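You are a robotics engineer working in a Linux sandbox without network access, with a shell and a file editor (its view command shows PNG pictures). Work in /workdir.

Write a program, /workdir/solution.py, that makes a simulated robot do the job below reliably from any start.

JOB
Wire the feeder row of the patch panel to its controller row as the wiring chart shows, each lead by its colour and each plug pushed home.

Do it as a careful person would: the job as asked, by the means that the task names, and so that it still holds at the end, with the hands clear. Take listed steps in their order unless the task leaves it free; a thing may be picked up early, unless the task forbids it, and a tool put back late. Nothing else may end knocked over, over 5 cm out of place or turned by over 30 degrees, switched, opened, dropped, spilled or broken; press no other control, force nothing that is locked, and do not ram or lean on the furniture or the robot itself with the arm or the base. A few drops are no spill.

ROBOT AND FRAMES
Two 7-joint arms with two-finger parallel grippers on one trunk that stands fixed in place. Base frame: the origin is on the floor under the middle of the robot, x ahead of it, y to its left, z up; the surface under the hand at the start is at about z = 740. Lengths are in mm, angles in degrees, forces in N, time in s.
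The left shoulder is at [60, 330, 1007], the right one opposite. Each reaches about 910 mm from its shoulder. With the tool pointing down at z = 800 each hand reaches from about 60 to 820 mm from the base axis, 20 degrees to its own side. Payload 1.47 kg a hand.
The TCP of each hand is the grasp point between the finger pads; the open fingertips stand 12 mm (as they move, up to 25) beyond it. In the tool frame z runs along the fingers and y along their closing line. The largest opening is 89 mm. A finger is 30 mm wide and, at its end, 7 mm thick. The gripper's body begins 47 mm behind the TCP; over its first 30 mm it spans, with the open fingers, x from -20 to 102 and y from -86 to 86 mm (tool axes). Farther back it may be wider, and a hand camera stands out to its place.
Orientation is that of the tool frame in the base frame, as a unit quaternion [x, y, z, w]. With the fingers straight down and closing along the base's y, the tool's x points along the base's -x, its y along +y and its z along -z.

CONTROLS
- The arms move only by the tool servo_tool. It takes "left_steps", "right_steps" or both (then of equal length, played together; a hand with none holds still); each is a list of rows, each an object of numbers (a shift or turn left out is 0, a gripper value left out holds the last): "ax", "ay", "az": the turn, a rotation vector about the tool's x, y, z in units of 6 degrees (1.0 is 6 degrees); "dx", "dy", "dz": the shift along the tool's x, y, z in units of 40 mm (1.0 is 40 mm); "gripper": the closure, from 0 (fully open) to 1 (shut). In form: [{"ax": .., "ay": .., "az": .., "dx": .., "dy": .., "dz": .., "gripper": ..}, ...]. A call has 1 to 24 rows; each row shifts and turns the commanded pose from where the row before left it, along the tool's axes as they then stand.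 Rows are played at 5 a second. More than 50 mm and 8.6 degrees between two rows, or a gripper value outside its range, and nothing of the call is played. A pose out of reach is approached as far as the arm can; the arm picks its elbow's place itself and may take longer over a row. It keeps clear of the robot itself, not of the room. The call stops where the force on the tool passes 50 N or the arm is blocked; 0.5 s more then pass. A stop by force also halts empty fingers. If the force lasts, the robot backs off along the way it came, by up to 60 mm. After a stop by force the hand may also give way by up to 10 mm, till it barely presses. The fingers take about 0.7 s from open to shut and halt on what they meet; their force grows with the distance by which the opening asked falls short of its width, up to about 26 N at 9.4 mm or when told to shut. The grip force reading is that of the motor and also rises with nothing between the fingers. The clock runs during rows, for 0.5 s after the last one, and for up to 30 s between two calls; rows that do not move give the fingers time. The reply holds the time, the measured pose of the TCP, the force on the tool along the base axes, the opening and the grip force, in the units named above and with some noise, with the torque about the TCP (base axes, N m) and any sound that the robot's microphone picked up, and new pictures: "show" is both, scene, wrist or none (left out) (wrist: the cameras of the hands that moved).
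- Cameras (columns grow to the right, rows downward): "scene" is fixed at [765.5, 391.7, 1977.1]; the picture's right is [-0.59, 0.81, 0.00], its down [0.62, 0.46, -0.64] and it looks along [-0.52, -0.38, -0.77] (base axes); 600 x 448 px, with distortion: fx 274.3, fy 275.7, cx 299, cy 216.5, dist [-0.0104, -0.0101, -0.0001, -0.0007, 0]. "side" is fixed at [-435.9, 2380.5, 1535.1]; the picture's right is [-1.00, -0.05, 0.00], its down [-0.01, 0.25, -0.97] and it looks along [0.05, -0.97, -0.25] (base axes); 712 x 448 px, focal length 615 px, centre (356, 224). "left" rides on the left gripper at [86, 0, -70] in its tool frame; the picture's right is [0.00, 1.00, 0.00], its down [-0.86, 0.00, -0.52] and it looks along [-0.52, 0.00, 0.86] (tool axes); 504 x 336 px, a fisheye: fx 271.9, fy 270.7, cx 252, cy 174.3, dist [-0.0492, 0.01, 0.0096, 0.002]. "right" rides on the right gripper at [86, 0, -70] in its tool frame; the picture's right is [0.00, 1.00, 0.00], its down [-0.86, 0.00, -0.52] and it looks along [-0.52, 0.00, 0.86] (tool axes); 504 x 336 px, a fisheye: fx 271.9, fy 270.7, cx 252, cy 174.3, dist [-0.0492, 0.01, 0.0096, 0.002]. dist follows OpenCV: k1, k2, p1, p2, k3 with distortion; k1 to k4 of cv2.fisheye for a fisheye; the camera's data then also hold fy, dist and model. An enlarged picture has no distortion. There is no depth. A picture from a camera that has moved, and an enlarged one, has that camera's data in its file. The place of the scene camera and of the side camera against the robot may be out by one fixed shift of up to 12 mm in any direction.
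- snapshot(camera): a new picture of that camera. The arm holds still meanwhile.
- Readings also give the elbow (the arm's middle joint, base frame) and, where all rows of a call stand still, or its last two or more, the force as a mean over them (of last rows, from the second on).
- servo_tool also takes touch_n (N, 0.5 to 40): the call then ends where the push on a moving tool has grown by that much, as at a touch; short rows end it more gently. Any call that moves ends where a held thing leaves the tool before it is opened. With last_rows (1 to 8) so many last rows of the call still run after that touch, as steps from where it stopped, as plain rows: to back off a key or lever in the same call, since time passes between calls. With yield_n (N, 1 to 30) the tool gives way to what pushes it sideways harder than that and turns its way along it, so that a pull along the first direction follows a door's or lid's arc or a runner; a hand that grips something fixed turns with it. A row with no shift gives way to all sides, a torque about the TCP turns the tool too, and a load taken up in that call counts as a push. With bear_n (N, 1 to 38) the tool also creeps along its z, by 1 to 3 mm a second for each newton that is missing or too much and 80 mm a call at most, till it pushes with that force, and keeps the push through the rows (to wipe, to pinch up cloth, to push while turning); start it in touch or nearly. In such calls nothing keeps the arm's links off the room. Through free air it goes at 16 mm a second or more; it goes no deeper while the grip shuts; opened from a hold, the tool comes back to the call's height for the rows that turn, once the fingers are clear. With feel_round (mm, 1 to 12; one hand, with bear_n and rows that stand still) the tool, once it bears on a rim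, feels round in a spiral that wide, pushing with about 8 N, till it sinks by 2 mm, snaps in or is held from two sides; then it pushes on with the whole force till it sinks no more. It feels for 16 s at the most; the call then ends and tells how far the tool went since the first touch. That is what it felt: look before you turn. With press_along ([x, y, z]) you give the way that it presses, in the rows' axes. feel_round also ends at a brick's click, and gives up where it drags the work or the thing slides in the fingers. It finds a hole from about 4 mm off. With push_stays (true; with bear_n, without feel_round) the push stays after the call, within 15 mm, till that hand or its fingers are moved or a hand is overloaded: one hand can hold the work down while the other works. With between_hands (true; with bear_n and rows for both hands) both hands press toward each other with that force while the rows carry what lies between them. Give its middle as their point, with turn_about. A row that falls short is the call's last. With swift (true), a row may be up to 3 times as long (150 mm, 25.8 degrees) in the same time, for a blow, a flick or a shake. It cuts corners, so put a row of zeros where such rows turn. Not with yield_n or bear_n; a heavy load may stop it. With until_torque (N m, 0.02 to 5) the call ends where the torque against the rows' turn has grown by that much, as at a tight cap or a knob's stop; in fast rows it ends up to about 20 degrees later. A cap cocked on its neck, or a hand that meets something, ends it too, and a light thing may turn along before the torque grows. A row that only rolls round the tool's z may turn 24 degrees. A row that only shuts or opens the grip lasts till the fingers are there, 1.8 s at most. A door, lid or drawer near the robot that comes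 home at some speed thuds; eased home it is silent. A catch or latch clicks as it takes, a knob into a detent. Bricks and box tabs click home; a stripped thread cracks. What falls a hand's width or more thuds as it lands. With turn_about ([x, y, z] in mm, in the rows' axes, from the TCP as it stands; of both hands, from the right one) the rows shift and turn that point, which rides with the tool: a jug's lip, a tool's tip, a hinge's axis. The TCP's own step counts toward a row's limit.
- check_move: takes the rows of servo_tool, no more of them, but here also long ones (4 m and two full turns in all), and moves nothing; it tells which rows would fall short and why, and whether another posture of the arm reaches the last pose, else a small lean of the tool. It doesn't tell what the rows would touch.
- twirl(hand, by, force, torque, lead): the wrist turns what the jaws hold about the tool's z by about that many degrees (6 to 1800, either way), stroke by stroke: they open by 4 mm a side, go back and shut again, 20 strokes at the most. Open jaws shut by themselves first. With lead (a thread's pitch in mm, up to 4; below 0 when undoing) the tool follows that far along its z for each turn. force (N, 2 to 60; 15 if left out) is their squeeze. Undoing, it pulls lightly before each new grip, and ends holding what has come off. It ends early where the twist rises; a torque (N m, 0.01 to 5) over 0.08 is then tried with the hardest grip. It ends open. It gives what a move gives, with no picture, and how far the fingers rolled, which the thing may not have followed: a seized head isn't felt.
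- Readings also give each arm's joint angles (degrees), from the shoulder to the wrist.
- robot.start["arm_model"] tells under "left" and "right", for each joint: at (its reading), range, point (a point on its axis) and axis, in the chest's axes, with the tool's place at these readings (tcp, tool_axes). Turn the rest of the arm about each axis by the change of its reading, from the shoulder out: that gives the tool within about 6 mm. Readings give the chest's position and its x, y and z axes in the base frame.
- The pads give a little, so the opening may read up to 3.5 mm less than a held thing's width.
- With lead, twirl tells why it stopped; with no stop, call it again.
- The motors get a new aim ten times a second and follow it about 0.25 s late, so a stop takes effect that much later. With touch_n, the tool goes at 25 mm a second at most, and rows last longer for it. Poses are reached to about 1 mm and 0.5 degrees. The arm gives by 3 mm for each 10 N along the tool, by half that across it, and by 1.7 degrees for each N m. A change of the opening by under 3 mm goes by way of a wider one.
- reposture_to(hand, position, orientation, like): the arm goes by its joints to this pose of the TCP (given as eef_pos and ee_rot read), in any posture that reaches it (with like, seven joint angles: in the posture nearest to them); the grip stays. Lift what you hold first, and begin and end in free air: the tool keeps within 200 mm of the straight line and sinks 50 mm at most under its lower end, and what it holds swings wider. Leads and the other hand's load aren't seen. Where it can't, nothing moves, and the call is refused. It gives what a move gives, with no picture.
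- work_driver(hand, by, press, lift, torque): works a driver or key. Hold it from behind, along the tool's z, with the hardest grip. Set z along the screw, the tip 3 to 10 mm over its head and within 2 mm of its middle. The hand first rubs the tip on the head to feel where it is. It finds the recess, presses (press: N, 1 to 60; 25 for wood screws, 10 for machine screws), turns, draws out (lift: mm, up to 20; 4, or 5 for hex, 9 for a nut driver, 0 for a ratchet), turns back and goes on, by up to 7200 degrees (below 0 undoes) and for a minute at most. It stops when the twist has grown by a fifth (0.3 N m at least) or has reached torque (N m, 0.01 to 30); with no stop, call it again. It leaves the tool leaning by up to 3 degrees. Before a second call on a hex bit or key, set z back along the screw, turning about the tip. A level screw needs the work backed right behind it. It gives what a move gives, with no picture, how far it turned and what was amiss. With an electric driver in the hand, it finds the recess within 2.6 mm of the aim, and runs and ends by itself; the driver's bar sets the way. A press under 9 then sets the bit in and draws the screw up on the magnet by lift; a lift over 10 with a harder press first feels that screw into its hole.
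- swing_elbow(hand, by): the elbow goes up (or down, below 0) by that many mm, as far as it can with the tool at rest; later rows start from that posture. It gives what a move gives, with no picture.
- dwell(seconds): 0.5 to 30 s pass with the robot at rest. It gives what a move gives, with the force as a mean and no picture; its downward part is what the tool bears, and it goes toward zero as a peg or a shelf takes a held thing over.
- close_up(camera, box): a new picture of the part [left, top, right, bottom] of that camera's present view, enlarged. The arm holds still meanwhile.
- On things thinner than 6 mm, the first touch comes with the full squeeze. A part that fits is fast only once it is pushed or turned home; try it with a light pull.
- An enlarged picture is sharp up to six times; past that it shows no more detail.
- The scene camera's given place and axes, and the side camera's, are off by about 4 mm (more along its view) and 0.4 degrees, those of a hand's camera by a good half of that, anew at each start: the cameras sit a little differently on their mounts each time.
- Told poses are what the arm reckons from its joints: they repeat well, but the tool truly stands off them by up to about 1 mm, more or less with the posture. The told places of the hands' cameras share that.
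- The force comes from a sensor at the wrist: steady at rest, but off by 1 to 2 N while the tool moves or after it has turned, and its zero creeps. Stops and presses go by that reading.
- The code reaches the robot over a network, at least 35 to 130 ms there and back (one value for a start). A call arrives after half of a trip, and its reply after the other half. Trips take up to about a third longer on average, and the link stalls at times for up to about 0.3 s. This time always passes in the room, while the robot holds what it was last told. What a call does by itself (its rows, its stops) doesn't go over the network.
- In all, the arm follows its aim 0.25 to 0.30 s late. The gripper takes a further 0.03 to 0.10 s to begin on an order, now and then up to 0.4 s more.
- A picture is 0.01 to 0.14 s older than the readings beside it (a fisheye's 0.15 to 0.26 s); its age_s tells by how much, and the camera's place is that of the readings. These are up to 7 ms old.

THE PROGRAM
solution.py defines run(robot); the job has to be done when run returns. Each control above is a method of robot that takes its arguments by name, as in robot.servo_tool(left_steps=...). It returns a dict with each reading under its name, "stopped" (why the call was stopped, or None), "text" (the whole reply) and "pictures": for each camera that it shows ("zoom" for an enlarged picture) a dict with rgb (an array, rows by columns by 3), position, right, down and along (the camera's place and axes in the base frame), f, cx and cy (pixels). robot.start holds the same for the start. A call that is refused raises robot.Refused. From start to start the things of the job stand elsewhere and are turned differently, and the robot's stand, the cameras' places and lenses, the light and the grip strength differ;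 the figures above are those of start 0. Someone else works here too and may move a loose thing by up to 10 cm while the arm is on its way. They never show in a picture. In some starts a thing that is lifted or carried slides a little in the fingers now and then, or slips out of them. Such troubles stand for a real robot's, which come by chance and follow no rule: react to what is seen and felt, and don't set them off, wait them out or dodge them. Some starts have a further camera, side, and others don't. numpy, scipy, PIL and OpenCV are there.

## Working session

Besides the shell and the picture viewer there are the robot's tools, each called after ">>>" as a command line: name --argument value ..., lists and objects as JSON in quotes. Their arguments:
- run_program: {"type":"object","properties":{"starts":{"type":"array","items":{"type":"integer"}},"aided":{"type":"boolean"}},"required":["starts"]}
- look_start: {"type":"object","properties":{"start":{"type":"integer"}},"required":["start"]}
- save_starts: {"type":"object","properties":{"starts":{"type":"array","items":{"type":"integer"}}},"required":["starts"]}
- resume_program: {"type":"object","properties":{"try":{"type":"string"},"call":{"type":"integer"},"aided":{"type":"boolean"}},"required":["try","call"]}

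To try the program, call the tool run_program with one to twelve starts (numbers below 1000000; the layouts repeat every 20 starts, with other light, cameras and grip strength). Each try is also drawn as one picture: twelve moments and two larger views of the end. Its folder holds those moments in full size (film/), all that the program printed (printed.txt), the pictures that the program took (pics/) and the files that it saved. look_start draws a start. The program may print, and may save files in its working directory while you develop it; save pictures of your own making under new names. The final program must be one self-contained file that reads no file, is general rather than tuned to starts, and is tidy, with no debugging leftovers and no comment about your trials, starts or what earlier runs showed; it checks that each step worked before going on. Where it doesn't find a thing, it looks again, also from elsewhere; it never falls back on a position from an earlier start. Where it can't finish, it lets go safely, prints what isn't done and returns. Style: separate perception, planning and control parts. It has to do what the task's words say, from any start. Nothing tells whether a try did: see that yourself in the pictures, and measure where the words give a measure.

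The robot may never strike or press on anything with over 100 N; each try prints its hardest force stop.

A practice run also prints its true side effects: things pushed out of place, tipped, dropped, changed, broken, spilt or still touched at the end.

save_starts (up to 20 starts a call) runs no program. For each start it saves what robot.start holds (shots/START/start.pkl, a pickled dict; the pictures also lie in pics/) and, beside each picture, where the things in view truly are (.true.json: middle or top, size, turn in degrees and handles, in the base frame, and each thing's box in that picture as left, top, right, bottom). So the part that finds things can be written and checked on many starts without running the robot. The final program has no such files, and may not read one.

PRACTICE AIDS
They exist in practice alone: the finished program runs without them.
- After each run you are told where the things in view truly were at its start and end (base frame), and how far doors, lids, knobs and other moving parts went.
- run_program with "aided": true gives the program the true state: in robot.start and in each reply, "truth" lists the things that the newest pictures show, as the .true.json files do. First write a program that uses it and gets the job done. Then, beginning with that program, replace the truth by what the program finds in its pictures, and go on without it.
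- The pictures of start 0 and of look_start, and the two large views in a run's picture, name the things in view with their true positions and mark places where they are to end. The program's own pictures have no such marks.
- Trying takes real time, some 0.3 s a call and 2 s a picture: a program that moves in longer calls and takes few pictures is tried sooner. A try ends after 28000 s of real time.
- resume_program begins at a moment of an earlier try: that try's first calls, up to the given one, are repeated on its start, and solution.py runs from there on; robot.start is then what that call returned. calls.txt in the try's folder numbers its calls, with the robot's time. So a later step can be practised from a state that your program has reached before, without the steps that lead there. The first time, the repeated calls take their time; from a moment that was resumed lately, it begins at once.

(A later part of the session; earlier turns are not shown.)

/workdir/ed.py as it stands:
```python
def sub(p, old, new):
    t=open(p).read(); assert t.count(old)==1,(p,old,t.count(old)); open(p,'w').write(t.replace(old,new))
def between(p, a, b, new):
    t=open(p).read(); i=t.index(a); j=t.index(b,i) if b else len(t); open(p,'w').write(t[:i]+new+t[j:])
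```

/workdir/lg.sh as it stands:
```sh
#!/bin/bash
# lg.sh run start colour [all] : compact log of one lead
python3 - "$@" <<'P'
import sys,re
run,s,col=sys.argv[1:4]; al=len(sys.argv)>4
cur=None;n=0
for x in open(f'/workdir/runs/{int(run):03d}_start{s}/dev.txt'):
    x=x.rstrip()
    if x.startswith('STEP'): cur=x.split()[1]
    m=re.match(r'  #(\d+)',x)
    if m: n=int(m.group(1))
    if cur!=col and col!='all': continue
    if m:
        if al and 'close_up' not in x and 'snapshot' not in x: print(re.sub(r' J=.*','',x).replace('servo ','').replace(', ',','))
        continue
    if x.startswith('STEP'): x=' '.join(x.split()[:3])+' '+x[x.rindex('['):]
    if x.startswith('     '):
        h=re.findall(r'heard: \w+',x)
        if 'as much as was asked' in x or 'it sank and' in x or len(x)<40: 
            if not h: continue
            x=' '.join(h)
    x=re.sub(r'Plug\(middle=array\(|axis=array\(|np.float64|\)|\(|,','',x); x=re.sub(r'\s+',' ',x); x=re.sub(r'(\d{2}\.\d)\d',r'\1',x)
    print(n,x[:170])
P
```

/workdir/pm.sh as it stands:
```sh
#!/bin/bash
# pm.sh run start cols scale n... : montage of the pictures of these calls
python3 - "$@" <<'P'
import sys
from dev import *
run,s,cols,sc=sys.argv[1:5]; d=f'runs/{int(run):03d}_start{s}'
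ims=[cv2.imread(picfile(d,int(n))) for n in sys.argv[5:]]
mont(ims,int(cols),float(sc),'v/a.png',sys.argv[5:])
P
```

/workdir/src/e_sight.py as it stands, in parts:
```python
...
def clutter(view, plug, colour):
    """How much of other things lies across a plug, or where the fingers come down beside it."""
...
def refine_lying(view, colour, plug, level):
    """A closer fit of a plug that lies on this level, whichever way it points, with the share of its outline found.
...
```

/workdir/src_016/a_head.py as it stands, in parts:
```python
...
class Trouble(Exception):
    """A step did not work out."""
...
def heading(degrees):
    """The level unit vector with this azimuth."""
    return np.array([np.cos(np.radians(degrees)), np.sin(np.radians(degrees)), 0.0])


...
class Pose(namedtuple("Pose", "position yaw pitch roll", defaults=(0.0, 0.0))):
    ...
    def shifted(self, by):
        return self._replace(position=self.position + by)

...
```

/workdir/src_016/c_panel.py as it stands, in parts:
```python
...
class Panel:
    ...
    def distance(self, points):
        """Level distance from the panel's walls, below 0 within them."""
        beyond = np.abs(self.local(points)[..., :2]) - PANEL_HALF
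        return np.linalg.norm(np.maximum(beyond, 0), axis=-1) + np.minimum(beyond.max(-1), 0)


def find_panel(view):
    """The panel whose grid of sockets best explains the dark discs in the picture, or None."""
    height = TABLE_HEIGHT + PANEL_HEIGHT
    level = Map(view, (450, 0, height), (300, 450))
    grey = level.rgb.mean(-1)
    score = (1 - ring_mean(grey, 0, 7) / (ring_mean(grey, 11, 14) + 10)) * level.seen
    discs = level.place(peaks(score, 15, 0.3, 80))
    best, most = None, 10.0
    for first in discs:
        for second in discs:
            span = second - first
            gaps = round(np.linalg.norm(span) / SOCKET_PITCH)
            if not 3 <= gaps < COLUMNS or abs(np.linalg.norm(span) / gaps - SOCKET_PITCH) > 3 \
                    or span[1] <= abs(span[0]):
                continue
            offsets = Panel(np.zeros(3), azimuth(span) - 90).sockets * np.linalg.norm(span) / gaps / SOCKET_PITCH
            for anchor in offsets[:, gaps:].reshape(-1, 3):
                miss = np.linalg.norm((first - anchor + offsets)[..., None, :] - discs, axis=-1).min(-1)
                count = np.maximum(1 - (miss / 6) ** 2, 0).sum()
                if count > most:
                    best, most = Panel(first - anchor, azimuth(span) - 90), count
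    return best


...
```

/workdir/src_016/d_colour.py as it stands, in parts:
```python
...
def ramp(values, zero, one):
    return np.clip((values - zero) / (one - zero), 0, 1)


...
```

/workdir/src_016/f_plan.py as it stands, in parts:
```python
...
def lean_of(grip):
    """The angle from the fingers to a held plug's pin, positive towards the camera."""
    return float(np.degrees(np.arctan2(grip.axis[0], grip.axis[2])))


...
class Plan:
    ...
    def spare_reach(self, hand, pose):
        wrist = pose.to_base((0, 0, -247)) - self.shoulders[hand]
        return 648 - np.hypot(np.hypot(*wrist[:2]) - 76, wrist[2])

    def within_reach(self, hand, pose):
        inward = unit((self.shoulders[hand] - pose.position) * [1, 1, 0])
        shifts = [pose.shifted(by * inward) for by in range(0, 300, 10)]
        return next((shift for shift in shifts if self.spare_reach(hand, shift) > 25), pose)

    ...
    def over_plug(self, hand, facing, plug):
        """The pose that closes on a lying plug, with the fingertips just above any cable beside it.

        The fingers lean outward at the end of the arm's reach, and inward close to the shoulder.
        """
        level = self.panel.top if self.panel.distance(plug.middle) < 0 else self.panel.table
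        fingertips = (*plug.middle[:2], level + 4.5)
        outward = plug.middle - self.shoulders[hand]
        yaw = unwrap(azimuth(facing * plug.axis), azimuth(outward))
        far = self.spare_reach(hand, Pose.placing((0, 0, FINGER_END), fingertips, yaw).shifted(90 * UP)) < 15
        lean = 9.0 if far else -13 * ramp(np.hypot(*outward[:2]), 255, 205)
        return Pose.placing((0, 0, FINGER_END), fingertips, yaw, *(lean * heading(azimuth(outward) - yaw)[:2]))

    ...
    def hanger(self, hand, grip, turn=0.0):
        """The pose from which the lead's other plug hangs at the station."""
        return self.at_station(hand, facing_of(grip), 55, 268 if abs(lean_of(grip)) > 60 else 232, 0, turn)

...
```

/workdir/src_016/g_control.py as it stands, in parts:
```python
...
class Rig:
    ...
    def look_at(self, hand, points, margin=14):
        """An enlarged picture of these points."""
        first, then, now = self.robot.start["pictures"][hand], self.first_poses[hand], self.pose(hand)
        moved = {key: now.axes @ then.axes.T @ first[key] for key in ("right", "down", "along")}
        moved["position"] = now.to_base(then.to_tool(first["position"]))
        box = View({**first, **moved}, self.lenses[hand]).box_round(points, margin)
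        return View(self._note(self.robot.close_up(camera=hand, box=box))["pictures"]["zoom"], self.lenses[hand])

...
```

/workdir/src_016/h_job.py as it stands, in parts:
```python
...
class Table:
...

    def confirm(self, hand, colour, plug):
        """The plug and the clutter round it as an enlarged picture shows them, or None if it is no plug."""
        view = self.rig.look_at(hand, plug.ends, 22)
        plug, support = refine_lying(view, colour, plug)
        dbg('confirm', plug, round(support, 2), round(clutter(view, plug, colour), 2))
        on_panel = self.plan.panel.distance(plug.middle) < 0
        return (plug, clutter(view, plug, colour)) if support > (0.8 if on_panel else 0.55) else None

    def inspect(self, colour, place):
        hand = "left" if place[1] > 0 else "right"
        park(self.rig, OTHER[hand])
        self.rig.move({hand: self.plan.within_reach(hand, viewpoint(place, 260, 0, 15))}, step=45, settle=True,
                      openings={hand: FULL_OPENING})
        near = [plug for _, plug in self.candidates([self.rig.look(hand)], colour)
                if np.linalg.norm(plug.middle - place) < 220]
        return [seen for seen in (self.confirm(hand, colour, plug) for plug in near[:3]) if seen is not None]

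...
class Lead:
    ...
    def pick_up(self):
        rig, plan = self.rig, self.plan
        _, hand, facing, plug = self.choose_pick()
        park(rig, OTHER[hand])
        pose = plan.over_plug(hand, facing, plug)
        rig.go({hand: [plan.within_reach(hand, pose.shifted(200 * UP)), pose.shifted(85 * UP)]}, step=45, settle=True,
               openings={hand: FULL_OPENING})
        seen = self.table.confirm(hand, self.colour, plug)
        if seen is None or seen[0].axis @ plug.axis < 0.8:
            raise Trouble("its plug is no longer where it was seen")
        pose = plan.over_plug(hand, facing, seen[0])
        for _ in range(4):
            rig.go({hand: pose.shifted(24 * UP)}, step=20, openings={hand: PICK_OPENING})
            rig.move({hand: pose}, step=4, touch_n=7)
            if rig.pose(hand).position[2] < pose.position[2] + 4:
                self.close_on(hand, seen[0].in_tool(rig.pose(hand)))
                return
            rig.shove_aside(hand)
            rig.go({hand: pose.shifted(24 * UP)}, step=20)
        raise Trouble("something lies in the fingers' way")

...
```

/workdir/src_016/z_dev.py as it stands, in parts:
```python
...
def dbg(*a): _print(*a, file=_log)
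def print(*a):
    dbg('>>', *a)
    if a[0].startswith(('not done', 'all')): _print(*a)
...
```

```bash
cd /workdir && python3 - <<'P'
from ed import *
sub('src/c_panel.py','''

def find_panel(view):''','''
    def level_under(self, point):
        return self.top if self.distance(point) < 0 else self.table


def find_panel(view):''')
sub('src/f_plan.py','''        level = self.panel.top if self.panel.distance(plug.middle) < 0 else self.panel.table
        fingertips = (*plug.middle[:2], level + 4.5)
''','''        fingertips = (*plug.middle[:2], max(self.panel.level_under(plug.middle) + 4.5, plug.middle[2] - 5))
''')
sub('src/f_plan.py','''        shifts = [pose.shifted(by * inward) for by in range(0, 300, 10)]
        return next((shift for shift in shifts if self.spare_reach(hand, shift) > 25), pose)''','''        nearer = [pose.shifted(by * inward) for by in range(0, 300, 10)]
        return next((each for each in nearer if self.spare_reach(hand, each) > 25), pose)''')
sub('src/f_plan.py','''55, 268 if abs(lean_of(grip)) > 60 else 232, 0, turn)''','''55, 232 + 36 * ramp(abs(lean_of(grip)), 43, 80), 0, turn)''')
between('src/h_job.py','    def confirm(self','    def inspect(','''    def confirm(self, hand, colour, plug, least=0.65):
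        """The plug and the clutter round it as an enlarged picture shows them, or None if it is no plug."""
        view = self.rig.look_at(hand, plug.ends, 22)
        plug, support = refine_lying(view, colour, plug, self.plan.panel.level_under(plug.middle))
        dbg('confirm', plug, round(support, 2), round(clutter(view, plug, colour), 2))
        return (plug, clutter(view, plug, colour)) if support > least else None

''')
sub('src/h_job.py','''        seen = self.table.confirm(hand, self.colour, plug)
        if seen is None or seen[0].axis @ plug.axis < 0.8:
            raise Trouble("its plug is no longer where it was seen")
        pose = plan.over_plug(hand, facing, seen[0])
''','''        seen = self.table.confirm(hand, self.colour, plug, 0.5)
        if seen is None:
            raise Trouble("its plug is no longer where it was seen")
        pose = plan.over_plug(hand, np.sign(seen[0].axis @ heading(pose.yaw)), seen[0])
''')
P
for a in "32 orange" "39 purple" "39 green" "39 red" "45 purple"; do echo == $a; ./lg.sh 16 $a | grep -v "zoom\|hanging\|confirm\|candidate\|near\|pick" | awk '/hole/{p=1} p' | head -70; done
```

```text
== 32 orange
267 hole [ 1.32 -0.42 0.84]
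269 entered 6.3 [0.5 0.1 2.7] [ 0.11 0.24 -7.17]
270 pushed 8.6 [-1.1 2.1 6.9] [ 0.05 0.2 -9.48] []
271 pushed 9.9 [-1.8 3.3 9.9] [ -0.22 0.24 -10.7] []
272 pushed 11.0 [-2.8 3.2 14. ] [ -0.04 0.15 -11.8] []
273 heard: snap
273 pushed 13.7 [-2.1 1.5 11.5] [ -0.14 0.05 -14.5] ['heard: snap']
274 pushed 14.9 [-2.3 2.1 16. ] [ -0.36 -0.04 -15.7] ['heard: snap']
275 gap -0.13 1
279 STEP orange {0} []
281 held right [ 1.6 1.85 24.3] 39.0 tip [20.4 1.7 47.6] 0.83
283 held right [ 1.43 1.67 25.1] 41.3 tip [21.2 1.46 47.7] 0.8
283 hole [-0.5 -0.37 0.55]
285 entered 5.5 [-2.4 1.1 5.2] [-1.41 1.04 -6.09]
286 pushed 9.2 [-3.2 0.9 6.7] [-1.64 1.04 -9.8 ] []
287 pushed 9.7 [-2.9 0.5 12.4] [ -1.69 0.81 -10.2] []
288 pushed 10.3 [-4. -0.6 17.5] [ -1.64 1.07 -10.8] []
289 pushed 11.0 [-3.3 -1.5 20.4] [ -1.64 1.24 -11.6 ] []
290 pushed 11.7 [-4.1 -0.2 23.8] [ -1.91 1.27 -12.2] []
293 held right [ 1.4 1.83 24.8] 39.8 tip [20.6 1.61 47.8] 0.8
293 >> orange lead: a plug would not go home
293 STEP orange {0} []
295 held right [ 3.19 1.15 22.1] 38.4 tip [21.8 1.09 45.7] 0.89
297 held right [ 2.35 1.67 23.4] 38.7 tip [21.0 1.52 46.9 ] 0.86
297 hole [-0.62 -0.31 0.81]
299 entered 1.6 [-0.2 1.3 0.6] [-1.03 0.48 -2.37]
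300 felt 10.4 [-0.7 0.9 1.1] [ -1.4 0.72 -11.2]
301 pushed 10.4 [-1.5 -0.4 6.9] [ -1.45 0.56 -11.2 ] []
302 pushed 10.6 [-2.3 -1.1 14.8] [ -1.5 0.7 -11.4] []
303 pushed 12.0 [-2.5 -1.6 16.8] [ -1.5 0.9 -12.8] []
304 heard: snap
304 pushed 14.5 [-2.9 -1.5 16.8] [ -1.61 0.78 -15.2] ['heard: snap']
305 gap 0.12 1
== 39 purple
147 hole [ 1.16 -0.25 0.49]
149 entered 4.9 [-1.4 1.3 4.4] [ 0.11 0.08 -5.36]
150 pushed 8.8 [-0.8 1.2 5.6] [ 0.14 -0.39 -9.24] []
151 pushed 8.8 [-0.7 1.8 10.2] [ 0.17 -0.58 -9.31] []
152 pushed 10.6 [-0.8 1.4 11.5] [ 0.14 -1.25 -11.0] []
153 pushed 11.4 [-0.1 1.3 13.9] [ 0.23 -1.48 -11.9] []
154 heard: snap
154 pushed 14.7 [-0.1 -0.1 10.7] [ 0.33 -1.78 -15.2] ['heard: snap']
155 pushed 15.6 [-0.3 1.9 15.3] [ 0.53 -2.28 -16.1] ['heard: snap']
156 gap -0.49 1
160 STEP purple {0} []
162 held right [-0.27 1.74 27.9] 37.2 tip [17.8 1.59 51.8] 0.82
164 held right [ 0.33 1.88 27.6] 35.6 tip [17.8 1.76 52.0] 0.77
164 hole [-0.41 -0.49 0.22]
166 entered 1.1 [-0.1 0.3 1.3] [ 0.21 -0.4 -1.36]
167 felt 12.6 [-0.1 0.4 0.5] [ -2.18 1.49 -12.8]
168 pushed 12.6 [-1.5 0.2 6.3] [ -2.18 1.53 -12.8] []
169 pushed 12.7 [-3.9 -0.3 14.4] [ -2.17 1.62 -12.9] []
170 pushed 14.9 [-2.9 0.3 13.9] [ -2.54 1.6 -15.0] []
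171 heard: snap
171 pushed 16.5 [-2.8 0.4 16.9] [ -2.57 1.47 -16.7] ['heard: snap']
172 gap 2.56 1
173 pushed 16.6 [-4.3 0. 23.1] [ -2.57 1.5 -16.7] ['heard: snap']
174 gap 2.65 1
175 heard: pop
177 held right [ 0.4 1.52 27.2] 38.9 tip [19.2 1.35 50.6] 0.87
177 >> purple lead: a plug would not go home
177 STEP purple {0} []
179 held right [ 0.41 1.53 26.7] 39.0 tip [19.2 1.41 50.0] 0.96
181 held right [ 0.92 1.78 26.6] 37.5 tip [19.1 1.7 50.4] 0.89
181 hole [-0.45 -0.47 0.32]
183 entered 7.5 [-1. 0.3 3.4] [-1.32 0.78 -7.78]
184 pushed 9.7 [-1.4 0. 4.9] [ -1.33 0.66 -10.0] []
185 pushed 10.2 [-2.2 0. 8.3] [ -1.32 0.68 -10.4] []
186 pushed 11.9 [-3.6 -0.4 13. ] [ -1.35 0.88 -12.1] []
187 pushed 13.3 [-3.3 1. 14.3] [ -1.3 0.85 -13.6] []
188 heard: snap
188 pushed 15.0 [-3.3 1.2 18.5] [ -1.33 1.02 -15.3] ['heard: snap']
189 gap 0.82 1
== 39 green
365 hole [ 1.16 -0.41 0.8 ]
367 entered 7.0 [-1. 0. 3.3] [-0.24 -0.46 -7.81]
368 pushed 8.7 [-1. -0.6 3.7] [-0.26 -0.73 -9.5 ] []
369 pushed 9.6 [-1.4 0.8 8.7] [ -0.16 -0.73 -10.4 ] []
370 pushed 11.3 [-2.4 1.9 13. ] [ -0.06 -0.63 -12.1 ] []
371 pushed 13.7 [-0.9 -0.1 10.8] [ -0.12 -0.73 -14.4] []
372 heard: snap
372 pushed 15.3 [-1.9 1.5 17.1] [ -0.22 -0.73 -16.0] ['heard: snap']
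373 gap -0.27 1
377 STEP green {0} []
379 held right [ 1.81 1.65 24.6] 38.7 tip [20.5 1.44 48.0] 0.91
381 held right [ 1.88 1.76 24.4 ] 38.5 tip [20.5 1.48 47.8] 0.83
381 hole [-0.37 -0.39 0.26]
383 entered 1.2 [-0.2 -0.3 1.2] [-0.33 0.71 -1.42]
384 felt 9.7 [-0.4 0.3 0.9] [-1.24 0.73 -9.98]
385 pushed 9.7 [-1. -0.4 5.9] [-1.26 0.66 -9.95] []
386 pushed 9.8 [-3.1 -1.9 13.9] [ -1.37 0.74 -10.0] []
387 pushed 10.1 [-3.4 -1. 17.9] [ -1.43 0.77 -10.3] []
388 pushed 10.8 [-3.4 -2.4 22.3] [ -1.41 1.03 -11.0] []
391 held right [ 1.81 1.87 24.0] 38.8 tip [20.6 1.81 47.4] 0.82
391 >> green lead: a plug would not go home
391 STEP green {0} []
393 held right [ 1.5 1.92 24.4] 39.2 tip [20.4 1.82 47.6] 0.89
395 held right [ 1.89 1.56 24.9] 38.1 tip [20.4 1.37 48.5] 0.81
395 hole [-0.33 -0.37 0.22]
397 entered 0.6 [0.6 0.2 0.6] [ 1.27 0.43 -0.82]
398 felt 11.8 [1.1 1. 0.7] [ -1.64 1.06 -12. ]
399 pushed 11.9 [-0.5 0. 6.1] [ -1.53 1.08 -12.0] []
400 pushed 11.9 [-3. -1.8 14.2] [ -1.45 1.25 -12.1] []
401 pushed 12.7 [-3.8 -1.2 18.8] [ -1.65 1.27 -12.8] []
402 pushed 14.5 [-2.2 -1.1 16.9] [ -1.6 1.51 -14.7] []
403 heard: snap
403 pushed 16.3 [-2.5 -1.2 17.9] [ -1.9 1.41 -16.5] ['heard: snap']
404 gap 0.03 1
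== 39 red
445 hole [ 1.16 -0.37 0.77]
447 entered 0.5 [-0.5 0.6 0.4] [ 0.49 0.61 -1.31]
448 felt 10.1 [ 0.6 -1.1 0.7] [ 0.14 0.64 -10.8]
449 pushed 10.0 [-1.2 0.7 6. ] [ 0.31 0.53 -10.8 ] []
450 pushed 10.3 [-3.4 3.1 14.1] [ 0.26 0.46 -11.0] []
451 pushed 12.5 [-2.3 1.5 13.7] [ 0.28 0.66 -13.2] []
452 heard: snap
452 pushed 14.7 [-2.8 1.7 16.2] [ 0.03 0.39 -15.4] ['heard: snap']
453 gap 0.47 1
457 STEP red {0} []
459 held right [ 1.16 1.81 24.8] 38.8 tip [19.9 1.42 48.2] 0.83
461 held right [ 1.43 1.69 25.2] 39.2 tip [20.3 1.32 48.4] 0.8
461 hole [-0.42 -0.48 0.27]
463 entered 6.0 [-2. 0.2 5.5] [-1.02 0.67 -6.29]
464 pushed 9.8 [-2.4 -0.8 7.3] [ -1.22 0.98 -10.0] []
465 pushed 10.0 [-3.3 -2. 11.1] [ -1.21 0.99 -10.2] []
466 pushed 11.0 [-2.4 -1.9 14.6] [ -1.17 1.19 -11.2] []
467 pushed 11.7 [-3.4 -2.7 18.8] [ -1.07 1.42 -12.0] []
468 pushed 12.5 [-3.3 -2.2 21.4] [ -1.14 1.82 -12.8 ] []
471 held right [ 1.22 1.53 24.5] 39.4 tip [20.2 1.23 47.7] 0.85
471 >> red lead: a plug would not go home
471 STEP red {0} []
473 held right [ 0.99 1.83 25.0] 39.5 tip [20.0 1.48 48.1] 0.81
475 held right [ 1.47 1.49 24.9] 39.1 tip [20.3 1.13 48.2] 0.82
475 hole [-0.27 -0.31 0.16]
477 entered 1.9 [-0.8 -0.1 1. ] [-1.25 0.98 -2.07]
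478 felt 10.2 [-0.8 0.6 1.4] [ -1.48 0.93 -10.4 ]
479 pushed 10.3 [-1.6 -0.8 5.3] [ -1.5 0.85 -10.4] []
480 pushed 10.3 [-2.9 -3. 12.3] [ -1.52 1.11 -10.5 ] []
481 pushed 10.9 [-2.8 -2.6 15.6] [ -1.46 1.42 -11.0] []
482 pushed 11.7 [-3.2 -2.2 19.2] [ -1.74 1.21 -11.9 ] []
483 pushed 12.3 [-3.4 -2.7 21.8] [ -1.54 1.41 -12.5 ] []
486 held right [ 1.67 1.76 24.6] 39.2 tip [20.6 1.45 47.9] 0.84
486 >> red lead: a plug would not go home
486 STEP red {0} []
488 held right [ 1.38 1.8 24.7] 39.6 tip [20.4 1.43 47.8] 0.76
490 held right [ 1.6 1.83 24.6] 39.0 tip [20.4 1.48 47.9] 0.84
490 hole [-0.33 -0.36 0.23]
492 entered 1.9 [-0.6 0. 0.9] [-0.98 0.63 -2.12]
493 felt 10.8 [-0.7 1. 0.8] [ -1.59 0.8 -11.0]
494 pushed 10.8 [-1.6 -0.7 5.7] [ -1.61 0.73 -11.0] []
495 pushed 10.9 [-2.9 -2.9 12.8] [ -1.61 0.85 -11.0] []
496 pushed 11.2 [-2. -3.3 16.2] [ -1.58 1.15 -11.4] []
497 pushed 12.3 [-2.9 -2.1 19.5] [ -1.55 1.06 -12.5] []
498 pushed 13.6 [-2. -2. 17.7] [ -1.66 1.04 -13.8 ] []
499 heard: snap
499 pushed 15.6 [-2.7 -1.2 17.6] [ -1.93 1.24 -15.7] ['heard: snap']
500 gap 0.45 1
== 45 purple
439 hole [0.4 0.33 0.65]
441 entered -3.6 [0. 0.1 2.2] [0.78 0.98 2.94]
442  ['the right tool went since the first touch: [2.7 0.1 -5.1]']
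442 felt 2.0 [-1.1 1.7 4.9] [ 2.95 0.4 -2.68]
445 held right [ 1.69 0.92 23.0] 38.2 tip [20.2 1.15 46.6 ] 0.62
445 >> purple lead: a pin did not find its hole
445 STEP purple set ['right']
459 held right [ 2.09 1.2 23.9] 31.7 tip [17.8 1.74 49.5] 0.89
459 STEP purple set []
461 held right [ 1.73 1.27 24.5] 33.1 tip [18.1 1.8 49.6] 0.89
463 held right [ 2.42 1. 23.7] 31.8 tip [18.2 1.46 49.2] 0.79
463 hole [0.33 0.45 0.77]
465 entered 0.6 [-0.3 0.4 1.1] [ 1.91 -0.22 -1.41]
466 felt 14.2 [-1. 0.1 3.3] [ -0.39 2.76 -14.9]
467 pushed 14.2 [-2.8 -1.6 10.1] [ -0.39 2.76 -14.9] []
468 pushed 14.7 [-2.6 -3.3 16.2] [ -0.01 3.04 -15.4] []
469 pushed 14.9 [-3.8 -2.6 21.1] [ 0.17 3.35 -15.7 ] []
472 held right [ 2.63 1.04 22.3] 34.4 tip [19.5 1.24 47.1] 0.91
472 >> purple lead: a plug would not go home
472 STEP purple set []
473 held right [ 2.63 1.16 22.3] 34.6 tip [19.6 1.34 47.0] 0.94
475 held right [ 2.84 1.23 22.3] 34.6 tip [19.8 1.44 47.0] 0.87
475 hole [0.21 0.43 0.78]
477 entered 6.7 [-1.2 0.5 2.5] [-0.05 0.42 -7.53]
478 pushed 9.3 [-1.1 1.9 2.1] [ -0.14 0.48 -10.0] []
479 pushed 10.3 [-1.8 -0.3 6.6] [ -0.03 0.32 -11.0] []
480 pushed 11.4 [-2.8 -1.7 10. ] [ -0.1 0.6 -12.1] []
481 pushed 12.9 [-2.4 -0.3 12. ] [ 0.12 0.37 -13.6] []
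482 pushed 13.8 [-2.9 -0.8 15.4] [ -0.05 0.64 -14.5] []
483 pushed 14.3 [-3. -2. 21.5] [ -0.04 1.47 -15.1] []
486 held right [ 2.42 1.06 21.9] 34.9 tip [19.5 1.04 46.5] 0.87
486 >> purple lead: a plug would not go home
486 STEP purple set ['right']
515 held right [ 2.16 0.83 23.8] 33.5 tip [18.7 1.15 48.8] 0.9
515 STEP purple set []
517 held right [ 3. 1.14 22.5] 32.7 tip [19.2 1.47 47.7] 0.86
519 held right [ 2.64 1.07 23.1] 32.4 tip [18.7 1.39 48.4] 0.67
519 hole [-0.04 0.53 0.87]
521 entered 1.2 [-0.3 -1.2 1.1] [ 0.53 -0.91 -2.04]
522 felt 9.2 [0. 0. 0.3] [ 0.38 -0.74 -10.0]
523 pushed 9.2 [-2.2 -1.7 8.6] [ 0.4 -0.51 -10.0] []
524 pushed 9.2 [-4.2 -1.8 13.8] [ 0.36 -0.45 -10.1 ] []
525 pushed 10.6 [-3.6 -1.3 18.1] [ 0.26 0.61 -11.4] []
526 pushed 11.7 [-2.2 0.2 17.2] [ 0.23 0.98 -12.5] []
527 pushed 13.5 [-1.8 2.1 17.1] [ 0.14 1.71 -14.3] []
528 pushed 15.6 [-2. 0.6 19.3] [ 0.44 2.67 -16.5 ] []
529 pushed 15.7 [-2.7 -0.3 22.6] [ 0.43 2.52 -16.5] []
532 held right [ 3.03 1.13 20.5] 31.7 tip [18.7 1.02 46.1] 0.88
532 >> purple lead: a plug would not go home
532 STEP purple set []
533 held right [ 2.95 1.14 20.7] 31.8 tip [18.7 1.02 46.2] 0.89
535 held right [ 1.29 1.14 23.1] 33.4 tip [17.8 0.85 48.2] 0.77
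535 hole [0.36 0.59 0.97]
537 entered 5.3 [0.2 2.9 3. ] [ 0. 2.12 -6.24]
538 pushed 8.7 [0.8 1.6 3.3] [ 0.09 2.39 -9.67] []
539 pushed 10.1 [0.1 0.2 6.8] [ 0.12 2.1 -11.0] []
540 pushed 11.2 [-1.2 0.9 10.9] [ 0.03 2.25 -12.1] []
541 pushed 12.7 [-2.1 -0.9 13.7] [ 0.21 2.23 -13.7] []
542 pushed 14.2 [-1.6 0.3 16.5] [ 0.38 2.45 -15.1] []
543 pushed 14.7 [-2.3 -0.7 19.9] [ 0.38 2.65 -15.6] []
544 pushed 14.9 [-2.7 -1.4 22.8] [ 0.38 3.49 -15.9] []
547 held right [ 1.86 1.54 21.2] 34.0 tip [18.6 1.33 46.1] 0.91
547 >> purple lead: a plug would not go home
547 STEP purple set []
548 held right [ 1.36 1.57 21.9] 34.4 tip [18.3 1.33 46.7] 0.82
550 held right [ 2.73 1.08 20.2] 33.5 tip [19.2 0.95 45.2] 0.85
550 hole [0.24 0.38 0.7 ]
552 entered 6.8 [-2.1 -0.5 2.6] [ 0.03 0.18 -7.46]
553 pushed 8.8 [-1.3 0.1 3. ] [ 0.09 0.16 -9.55] []
554 pushed 9.8 [-1.8 -0.7 6.5] [ 0.19 0.16 -10.5] []
```

```bash
cd /workdir && ./pm.sh 16 45 4 0.8 438 463 475 519 535 550 445 472; ./lg.sh 16 45 purple | awk '$1>=552' | grep -v "zoom\|hanging\|confirm\|candidate\|near\|pick" | head -70; cat t_ins.py
```

```text
552 entered 6.8 [-2.1 -0.5 2.6] [ 0.03 0.18 -7.46]
553 pushed 8.8 [-1.3 0.1 3. ] [ 0.09 0.16 -9.55] []
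554 pushed 9.8 [-1.8 -0.7 6.5] [ 0.19 0.16 -10.5] []
555 pushed 11.0 [-2.6 -1.3 9.5] [ 0.29 0.04 -11.7] []
556 pushed 12.5 [-1.7 -1.9 12.2] [ 0.2 0.11 -13.2] []
557 pushed 13.2 [-2.6 -1.4 16.1] [ 0.17 0.56 -13.9] []
558 pushed 13.6 [-3.1 -2.3 21.4] [ 0.67 1.04 -14.3 ] []
561 held right [ 2.27 1.04 19.9 ] 34.2 tip [19.1 1.11 44.7 ] 0.87
561 >> purple lead: a plug would not go home
561 STEP purple set ['right']
588 STEP purple set []
599 held right [ 4.12 1.07 24.3] 34.4 tip [21.0 1.21 49.1] 0.9
599 STEP purple set []
601 held right [ 4.36 1.23 23.8 ] 34.2 tip [21.2 1.38 48.6] 0.92
603 held right [ 4.15 1.13 23.9] 35.5 tip [21.5 1.27 48.3] 0.9
603 hole [0.17 0.57 0.98]
605 entered 0.7 [-0.2 -1.2 0.8] [ 0.21 0.36 -1.64]
606 felt 12.3 [ 0.5 0.6 -0.2] [ 0.3 0.7 -13.2]
607 pushed 12.4 [-1.6 -1.5 6.4] [ 0.23 0.79 -13.3] []
608 pushed 13.4 [-3.2 -3.2 11.7] [ 0.05 1.34 -14.3] []
609 pushed 13.6 [-2. -1.2 13.9] [ 0.31 1.96 -14.5] []
610 pushed 14.0 [-3.6 -1.7 19. ] [ 0.41 2.92 -14.9] []
611 pushed 14.4 [-2.9 -0.5 19.6] [ 0.56 3.1 -15.3] []
612 heard: snap
612 pushed 15.6 [-2.7 -0.5 20.5] [ 0.38 2.96 -16.5] ['heard: snap']
613 gap 0.83 1
617 STEP purple {0} []
619 held left [ 4.11 -0.56 23.1 ] 36.8 tip [22.0 -0.72 47.1] 0.93
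621 held left [ 3.81 -0.5 23.1] 37.1 tip [21.9 -0.61 47.0] 0.93
621 hole [ 0.01 -0.6 0.62]
623 entered 1.1 [ 0.1 0.4 -0.1] [ 0.3 0.21 -1.68]
624 heard: snap
624 felt 15.2 [ 0.1 -0.2 0.3] [ -0.36 -0.14 -15.8]
625 pushed 15.2 [-1.2 1.2 5.4] [ -0.26 -0.24 -15.8] ['heard: snap']
626 pushed 15.3 [-2.5 3. 13.1] [ -0.38 -0.29 -15.8] ['heard: snap']
627 gap 0.19 1
from dev import *
def poses(d):
    log=pickle.load(open(d+'/log.pkl','rb')); st={}; out={}
    for k,name,kw,r in log:
        st.update(r); out[k]={}
        for h in HANDS:
            axes=Rotation.from_quat(st[h+'_ee_rot']).as_matrix()
            y,p,ro=Rotation.from_matrix(axes*[1.,-1,-1]).as_euler('ZYX',degrees=True)
            out[k][h]=Pose(np.array(st[h+'_eef_pos']),y,-p,ro)
    return out
def nums(x): return [float(v) for v in re.findall(r'-?\d+\.?\d*(?:e-?\d+)?',x)]
def collect(run):
    cases=[]
    for d in sorted(glob.glob(f'runs/{run:03d}_start*')):
        panel,L=setup(d); P=poses(d); n=0; held={h:[] for h in HANDS}; cur=None
        for x in open(d+'/dev.txt'):
            m=re.match(r'  #(\d+)',x)
            if m: n=int(m.group(1)); continue
            if x.startswith('STEP'): col=x.split()[1]
            if x.startswith('  near'): fresh=True
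            if x.startswith('held'):
                hand=x.split()[1]; v=nums(x); mid=np.array(v[:3]); g=Plug(mid,unit(np.array(v[4:7])-mid))
                if fresh: held[hand]=[]; fresh=False
                held[hand].append(dict(n=n,file=picfile(d,n),pose=P[n][hand],grip=g,sup=v[-1]))
            if x.startswith('hole'):
                hh=held[hand][-1]; tip=hh['pose'].to_base(hh['grip'].tip); S=panel.sockets.reshape(-1,3); k=np.linalg.norm(S-tip,axis=1).argmin()
                cur=dict(d=d,col=col,hand=hand,row=k//7,lens=L[hand],held=list(held[hand]),socket=S[k],hole=S[k]+nums(x)[:3],steps=[]); cases.append(cur)
            if x.startswith(('entered','felt','pushed')):
                v=nums(x); cur['steps'].append((x.split()[0],v[0],np.array(v[1:4]),np.array(v[4:7]),P[n][hand]))
            if x.startswith('gap'): cur['gap']=dict(file=picfile(d,n),pose=P[n][hand],val=nums(x)[0])
    return cases
if __name__=='__main__':
    C=collect(int(sys.argv[1])); pickle.dump([{**c,'lens':(c['lens'].mount,c['lens'].gain),'held':[{**h,'pose':tuple(h['pose']),'grip':tuple(h['grip'])} for h in c['held']],'steps':[(*s[:4],tuple(s[4])) for s in c['steps']],'gap':{**c['gap'],'pose':tuple(c['gap']['pose'])} if 'gap' in c else None} for c in C],open(f'ins{sys.argv[1]}.pkl','wb'))
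    out=[]
    for c in C:
        if len(c['steps'])>1 and c['steps'][1][0]=='felt' and c['held'][-1]['sup']>0.5:
            yaw=c['held'][-1]['pose'].yaw; o=c['steps'][1][3]
            out.append(f"{c['d'][-2:]}{c['col'][:2]}{c['row']} d{c['steps'][0][1]:.1f} u{o@heading(yaw):.1f} v{o@heading(yaw+90):.1f}")
    print(len(C),' | '.join(out))Traceback (most recent call last):
  File "<stdin>", line 4, in <module>
  File "/workdir/dev.py", line 48, in picfile
    return [x for x in pics(d) if '/000_' not in x][calls.index(n)]
                                                    ~~~~~~~~~~~^^^
ValueError: 438 is not in list
```

View /workdir/v/a.png

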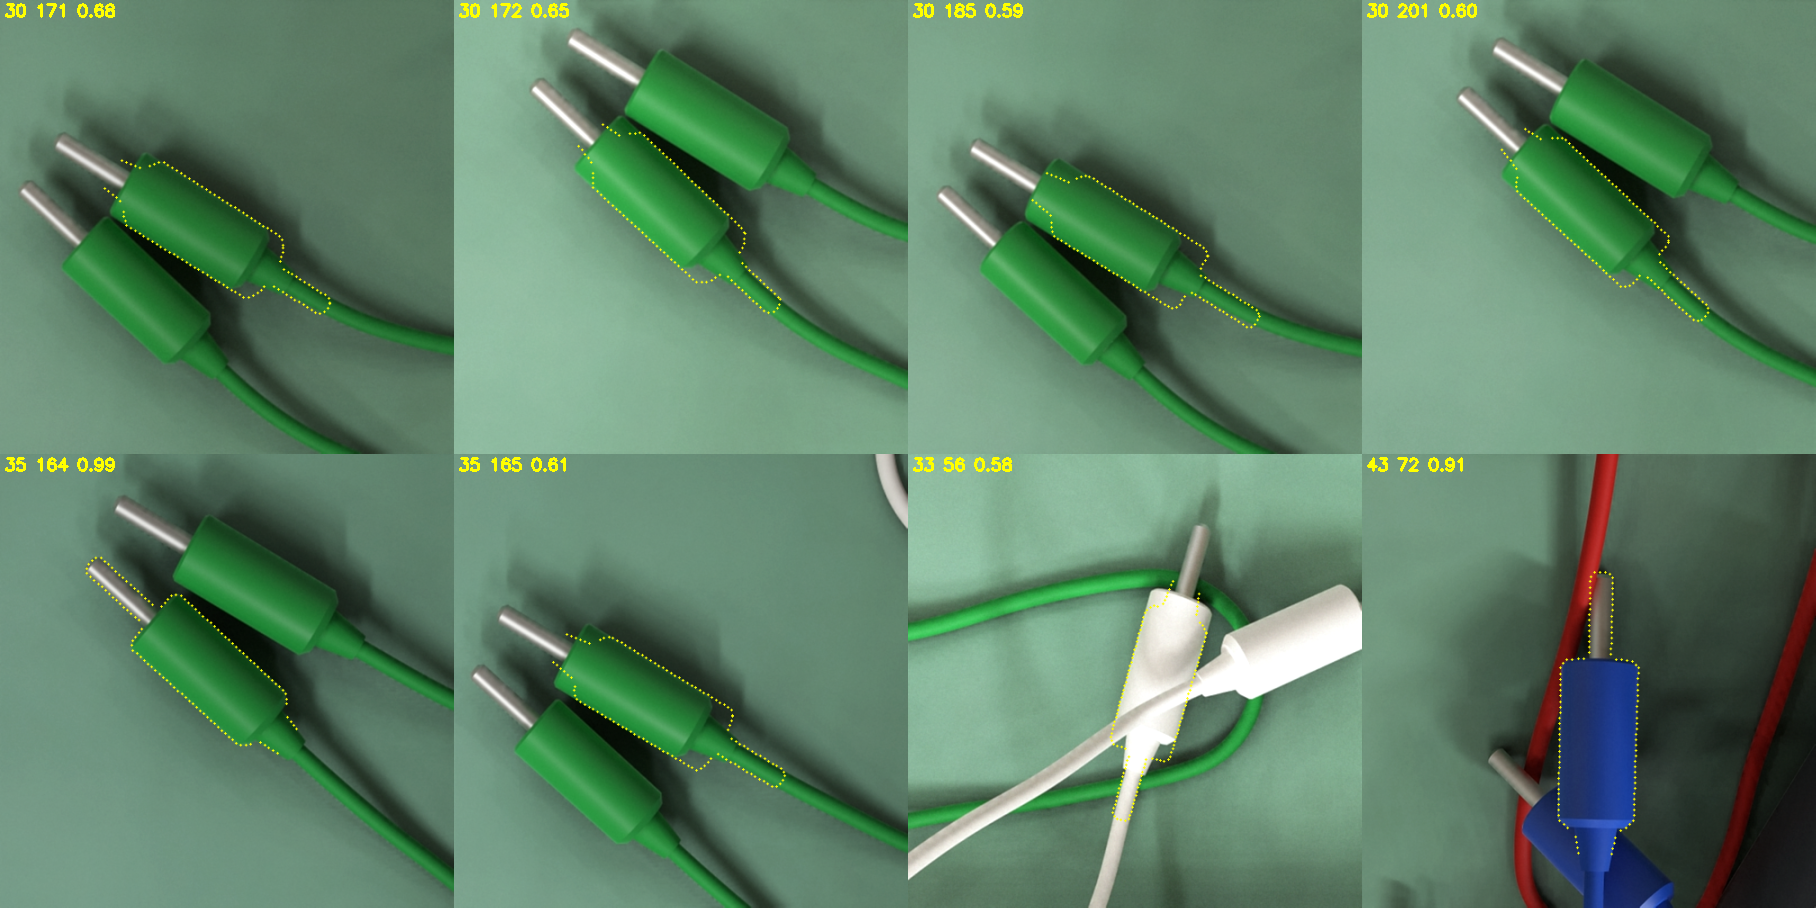

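```bash
cd /workdir && ./pm.sh 16 45 4 0.8 439 463 475 519 535 550 603 613
```

```text
(no output)
```

View /workdir/v/a.png

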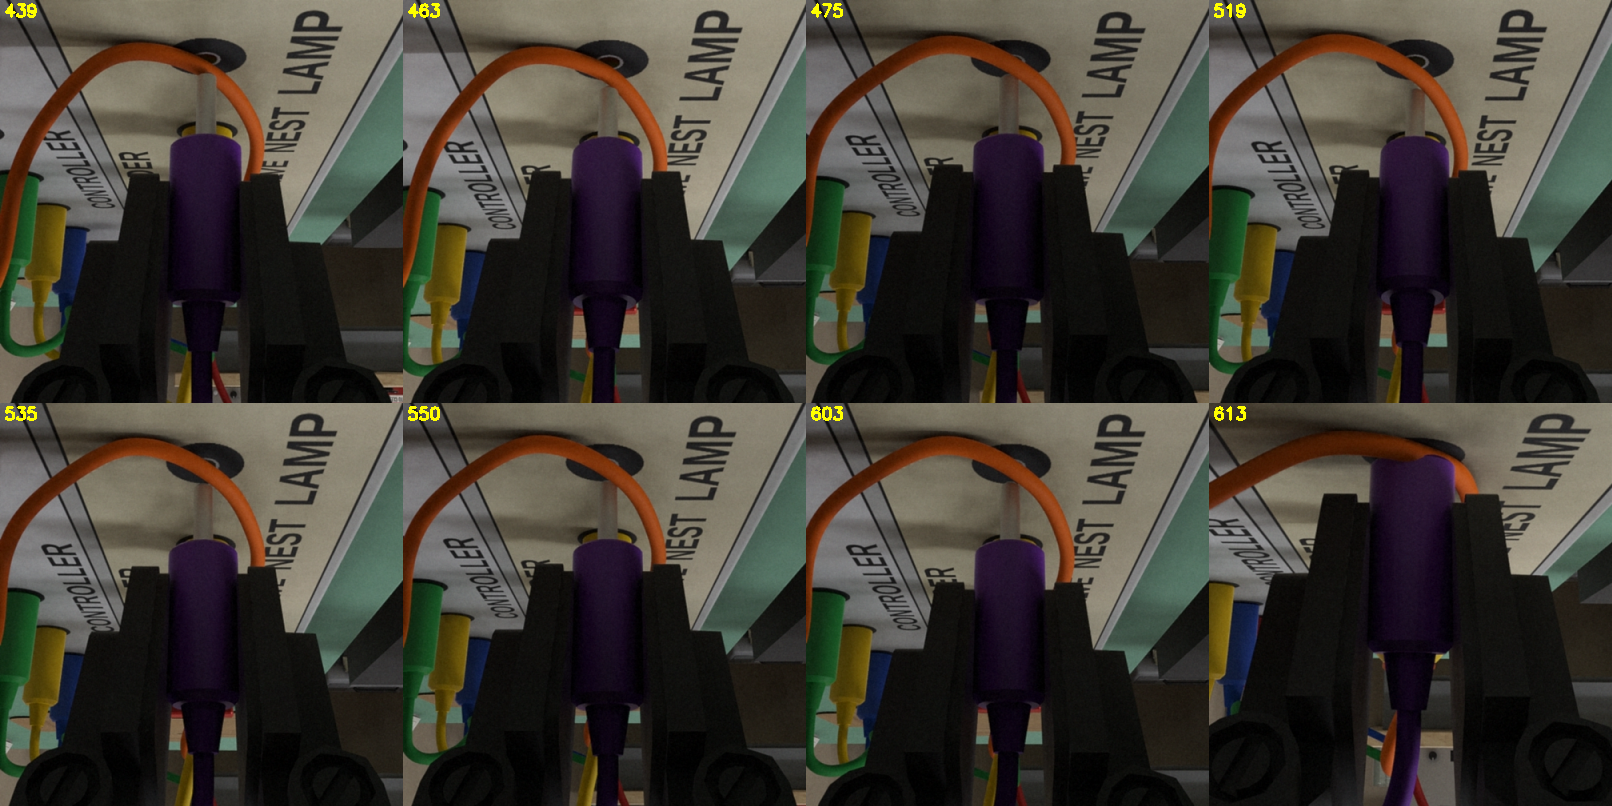

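```bash
cd /workdir && cat src/x_catch.py; cat > t_push.py <<'P'
import sys,re,glob,numpy as np
from collections import Counter
def nums(x): return [float(v) for v in re.findall(r'-?\d+\.?\d*(?:e-?\d+)?',x)]
tot=Counter(); peak=[]
for run in sys.argv[1:]:
  for d in sorted(glob.glob(f'runs/{int(run):03d}_start*')):
    cur=None; n=0
    for x in open(d+'/dev.txt'):
        m=re.match(r'  #(\d+)',x)
        if m: n=int(m.group(1)); continue
        if x.startswith('STEP'):
            if cur:
                key=(cur['hand'],cur['row'],cur.get('res','ok')); tot[key]+=1
                if 'res' in cur: print(d[5:],cur)
                else: peak.append(cur['pre'])
            cur=None; col=x.split()[1]; row=int('{0}' in x)
        if x.startswith('held'): hand=x.split()[1]
        if x.startswith('hole'): cur=dict(n=n,col=col,hand=hand,row=row,pre=0)
        if cur and x.startswith('pushed'):
            v=nums(x); cur['depth']=v[0]
            if 'snap' not in x: cur['pre']=max(cur['pre'],v[3])
        if cur and x.startswith('gap'): cur['gap']=nums(x)[0]
        if cur and x.startswith('>>') and 'lead:' in x: cur['res']=x.split(':')[1].strip()
print(tot); print(np.percentile(peak,[10,50,75,90,95,99]))
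P
python3 t_push.py 15 16
```

```text
def zoom_fixed(robot, cam, point, half):
    p = robot.start['pictures'][cam]
    v = View(p); c = v.project(point); h = half * p['f'] / np.linalg.norm(point - v.position)
    robot.close_up(camera=cam, box=[int(c[0] - h), int(c[1] - h), int(c[0] + h), int(c[1] + h)])
def run(robot):
    rig = Rig(robot)
    colour = {387: 'green', 393: 'orange'}[int(robot.start['left_eef_pos'][0])]
    for hand in HANDS:
        rig.straighten(hand, PARKING[hand])
    panel = measure_panel(rig, look_for_panel(rig))
    plan = Plan(panel, look_at_chart(rig, panel), rig.shoulders)
    table = Table(rig, plan)
    park(rig, "right")
    table.scan()
    lead = Lead(rig, plan, table, colour)
    dbg('STEP', colour, 'x []')
    lead.pick_up()
    (holder, grip), = lead.grips.items(); hand = OTHER[holder]; yaw = SIDE[hand] * 90
    rig.go({holder: plan.way_to_station(holder, rig.pose(holder), grip)}, step=25)
    for turn in (0, 60, 120):
        try:
            rig.go({holder: plan.hanger(holder, grip, turn)}, step=15)
            rig.wait(2)
            plug = lead.watch(hand)
            zoom_fixed(robot, 'side', plug.middle + 70 * UP, 190)
            rig.go({hand: round_plug(plug, yaw).shifted(45 * heading(yaw))}, step=25, settle=True, openings={hand: 44})
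            closer, support = refine_hanging(rig.look_at(hand, plug.ends, 20), colour, plug, 3.0)
            dbg('  near', closer, round(support, 2))
            plug = Plug(closer.middle, plug.axis)
            rig.go({hand: round_plug(plug, yaw)}, step=12, settle=True)
            closer, support = refine_hanging(rig.look_at(hand, plug.ends, 30), colour, plug, 6.0)
            dbg('  at', closer, round(support, 2))
            zoom_fixed(robot, 'scene', plug.middle + 50 * UP, 170)
            zoom_fixed(robot, 'side', plug.middle + 70 * UP, 190)
            rig.grip(hand, 0)
            dbg('closed', turn, rig.opening(hand))
            rig.look_at(hand, plug.ends, 30)
            rig.grip(hand, 50)
            rig.go({hand: plan.watching(hand, plan.station)})
        except Trouble as e:
            dbg('>>', e)
015_start23 {'n': 216, 'col': 'green', 'hand': 'left', 'row': 1, 'pre': 21.7, 'depth': 10.8, 'res': 'a plug would not go home'}
015_start25 {'n': 154, 'col': 'red', 'hand': 'left', 'row': 1, 'pre': 21.3, 'depth': 12.3, 'res': 'a plug would not go home'}
015_start27 {'n': 342, 'col': 'yellow', 'hand': 'left', 'row': 1, 'pre': 21.4, 'depth': 11.8, 'res': 'a plug would not go home'}
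015_start28 {'n': 495, 'col': 'white', 'hand': 'left', 'row': 1, 'pre': 0, 'res': 'a pin did not find its hole'}
015_start28 {'n': 504, 'col': 'white', 'hand': 'left', 'row': 1, 'pre': 21.4, 'depth': 19.5, 'res': 'a plug would not go home'}
015_start28 {'n': 521, 'col': 'white', 'hand': 'left', 'row': 1, 'pre': 23.3, 'depth': 19.3, 'res': 'a plug would not go home'}
015_start28 {'n': 537, 'col': 'white', 'hand': 'left', 'row': 1, 'pre': 21.2, 'depth': 19.1, 'res': 'a plug would not go home'}
015_start28 {'n': 553, 'col': 'white', 'hand': 'left', 'row': 1, 'pre': 21.6, 'depth': 19.4, 'res': 'a plug would not go home'}
015_start28 {'n': 569, 'col': 'white', 'hand': 'left', 'row': 1, 'pre': 21.6, 'depth': 19.4, 'res': 'a plug would not go home'}
015_start28 {'n': 585, 'col': 'white', 'hand': 'left', 'row': 1, 'pre': 23.3, 'depth': 19.5, 'res': 'a plug would not go home'}
015_start28 {'n': 601, 'col': 'white', 'hand': 'left', 'row': 1, 'pre': 24.3, 'depth': 19.4, 'res': 'a plug would not go home'}
015_start28 {'n': 617, 'col': 'white', 'hand': 'left', 'row': 1, 'pre': 22.3, 'depth': 19.3, 'res': 'a plug would not go home'}
015_start28 {'n': 634, 'col': 'white', 'hand': 'left', 'row': 1, 'pre': 24.2, 'depth': 19.3, 'res': 'a plug would not go home'}
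015_start28 {'n': 650, 'col': 'white', 'hand': 'left', 'row': 1, 'pre': 23.4, 'depth': 19.3, 'res': 'a plug would not go home'}
015_start28 {'n': 666, 'col': 'white', 'hand': 'left', 'row': 1, 'pre': 23.0, 'depth': 19.4, 'res': 'a plug would not go home'}
015_start28 {'n': 683, 'col': 'white', 'hand': 'left', 'row': 1, 'pre': 22.9, 'depth': 19.4, 'res': 'a plug would not go home'}
015_start28 {'n': 700, 'col': 'white', 'hand': 'left', 'row': 1, 'pre': 21.8, 'depth': 19.4, 'res': 'a plug would not go home'}
015_start28 {'n': 716, 'col': 'white', 'hand': 'left', 'row': 1, 'pre': 21.5, 'depth': 19.4, 'res': 'a plug would not go home'}
015_start28 {'n': 732, 'col': 'white', 'hand': 'left', 'row': 1, 'pre': 21.7, 'depth': 19.1, 'res': 'a plug would not go home'}
015_start28 {'n': 748, 'col': 'white', 'hand': 'left', 'row': 1, 'pre': 21.5, 'depth': 19.2, 'res': 'a plug would not go home'}
015_start28 {'n': 764, 'col': 'white', 'hand': 'left', 'row': 1, 'pre': 22.5, 'depth': 19.3, 'res': 'a plug would not go home'}
015_start28 {'n': 781, 'col': 'white', 'hand': 'left', 'row': 1, 'pre': 21.6, 'depth': 19.3, 'res': 'a plug would not go home'}
016_start32 {'n': 283, 'col': 'orange', 'hand': 'right', 'row': 1, 'pre': 23.8, 'depth': 11.7, 'res': 'a plug would not go home'}
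016_start39 {'n': 164, 'col': 'purple', 'hand': 'right', 'row': 1, 'pre': 14.4, 'depth': 16.6, 'gap': 2.65, 'res': 'a plug would not go home'}
016_start39 {'n': 381, 'col': 'green', 'hand': 'right', 'row': 1, 'pre': 22.3, 'depth': 10.8, 'res': 'a plug would not go home'}
016_start39 {'n': 461, 'col': 'red', 'hand': 'right', 'row': 1, 'pre': 21.4, 'depth': 12.5, 'res': 'a plug would not go home'}
016_start39 {'n': 475, 'col': 'red', 'hand': 'right', 'row': 1, 'pre': 21.8, 'depth': 12.3, 'res': 'a plug would not go home'}
016_start45 {'n': 439, 'col': 'purple', 'hand': 'right', 'row': 0, 'pre': 0, 'res': 'a pin did not find its hole'}
016_start45 {'n': 463, 'col': 'purple', 'hand': 'right', 'row': 0, 'pre': 21.1, 'depth': 14.9, 'res': 'a plug would not go home'}
016_start45 {'n': 475, 'col': 'purple', 'hand': 'right', 'row': 0, 'pre': 21.5, 'depth': 14.3, 'res': 'a plug would not go home'}
016_start45 {'n': 519, 'col': 'purple', 'hand': 'right', 'row': 0, 'pre': 22.6, 'depth': 15.7, 'res': 'a plug would not go home'}
016_start45 {'n': 535, 'col': 'purple', 'hand': 'right', 'row': 0, 'pre': 22.8, 'depth': 14.9, 'res': 'a plug would not go home'}
016_start45 {'n': 550, 'col': 'purple', 'hand': 'right', 'row': 0, 'pre': 21.4, 'depth': 13.6, 'res': 'a plug would not go home'}
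Counter({('right', 0, 'ok'): 134, ('left', 1, 'ok'): 106, ('left', 0, 'ok'): 48, ('right', 1, 'ok'): 35, ('left', 1, 'a plug would not go home'): 21, ('right', 1, 'a plug would not go home'): 5, ('right', 0, 'a plug would not go home'): 5, ('left', 1, 'a pin did not find its hole'): 1, ('right', 0, 'a pin did not find its hole'): 1})
[ 0.    10.6   12.4   14.78  16.69  19.578]
```

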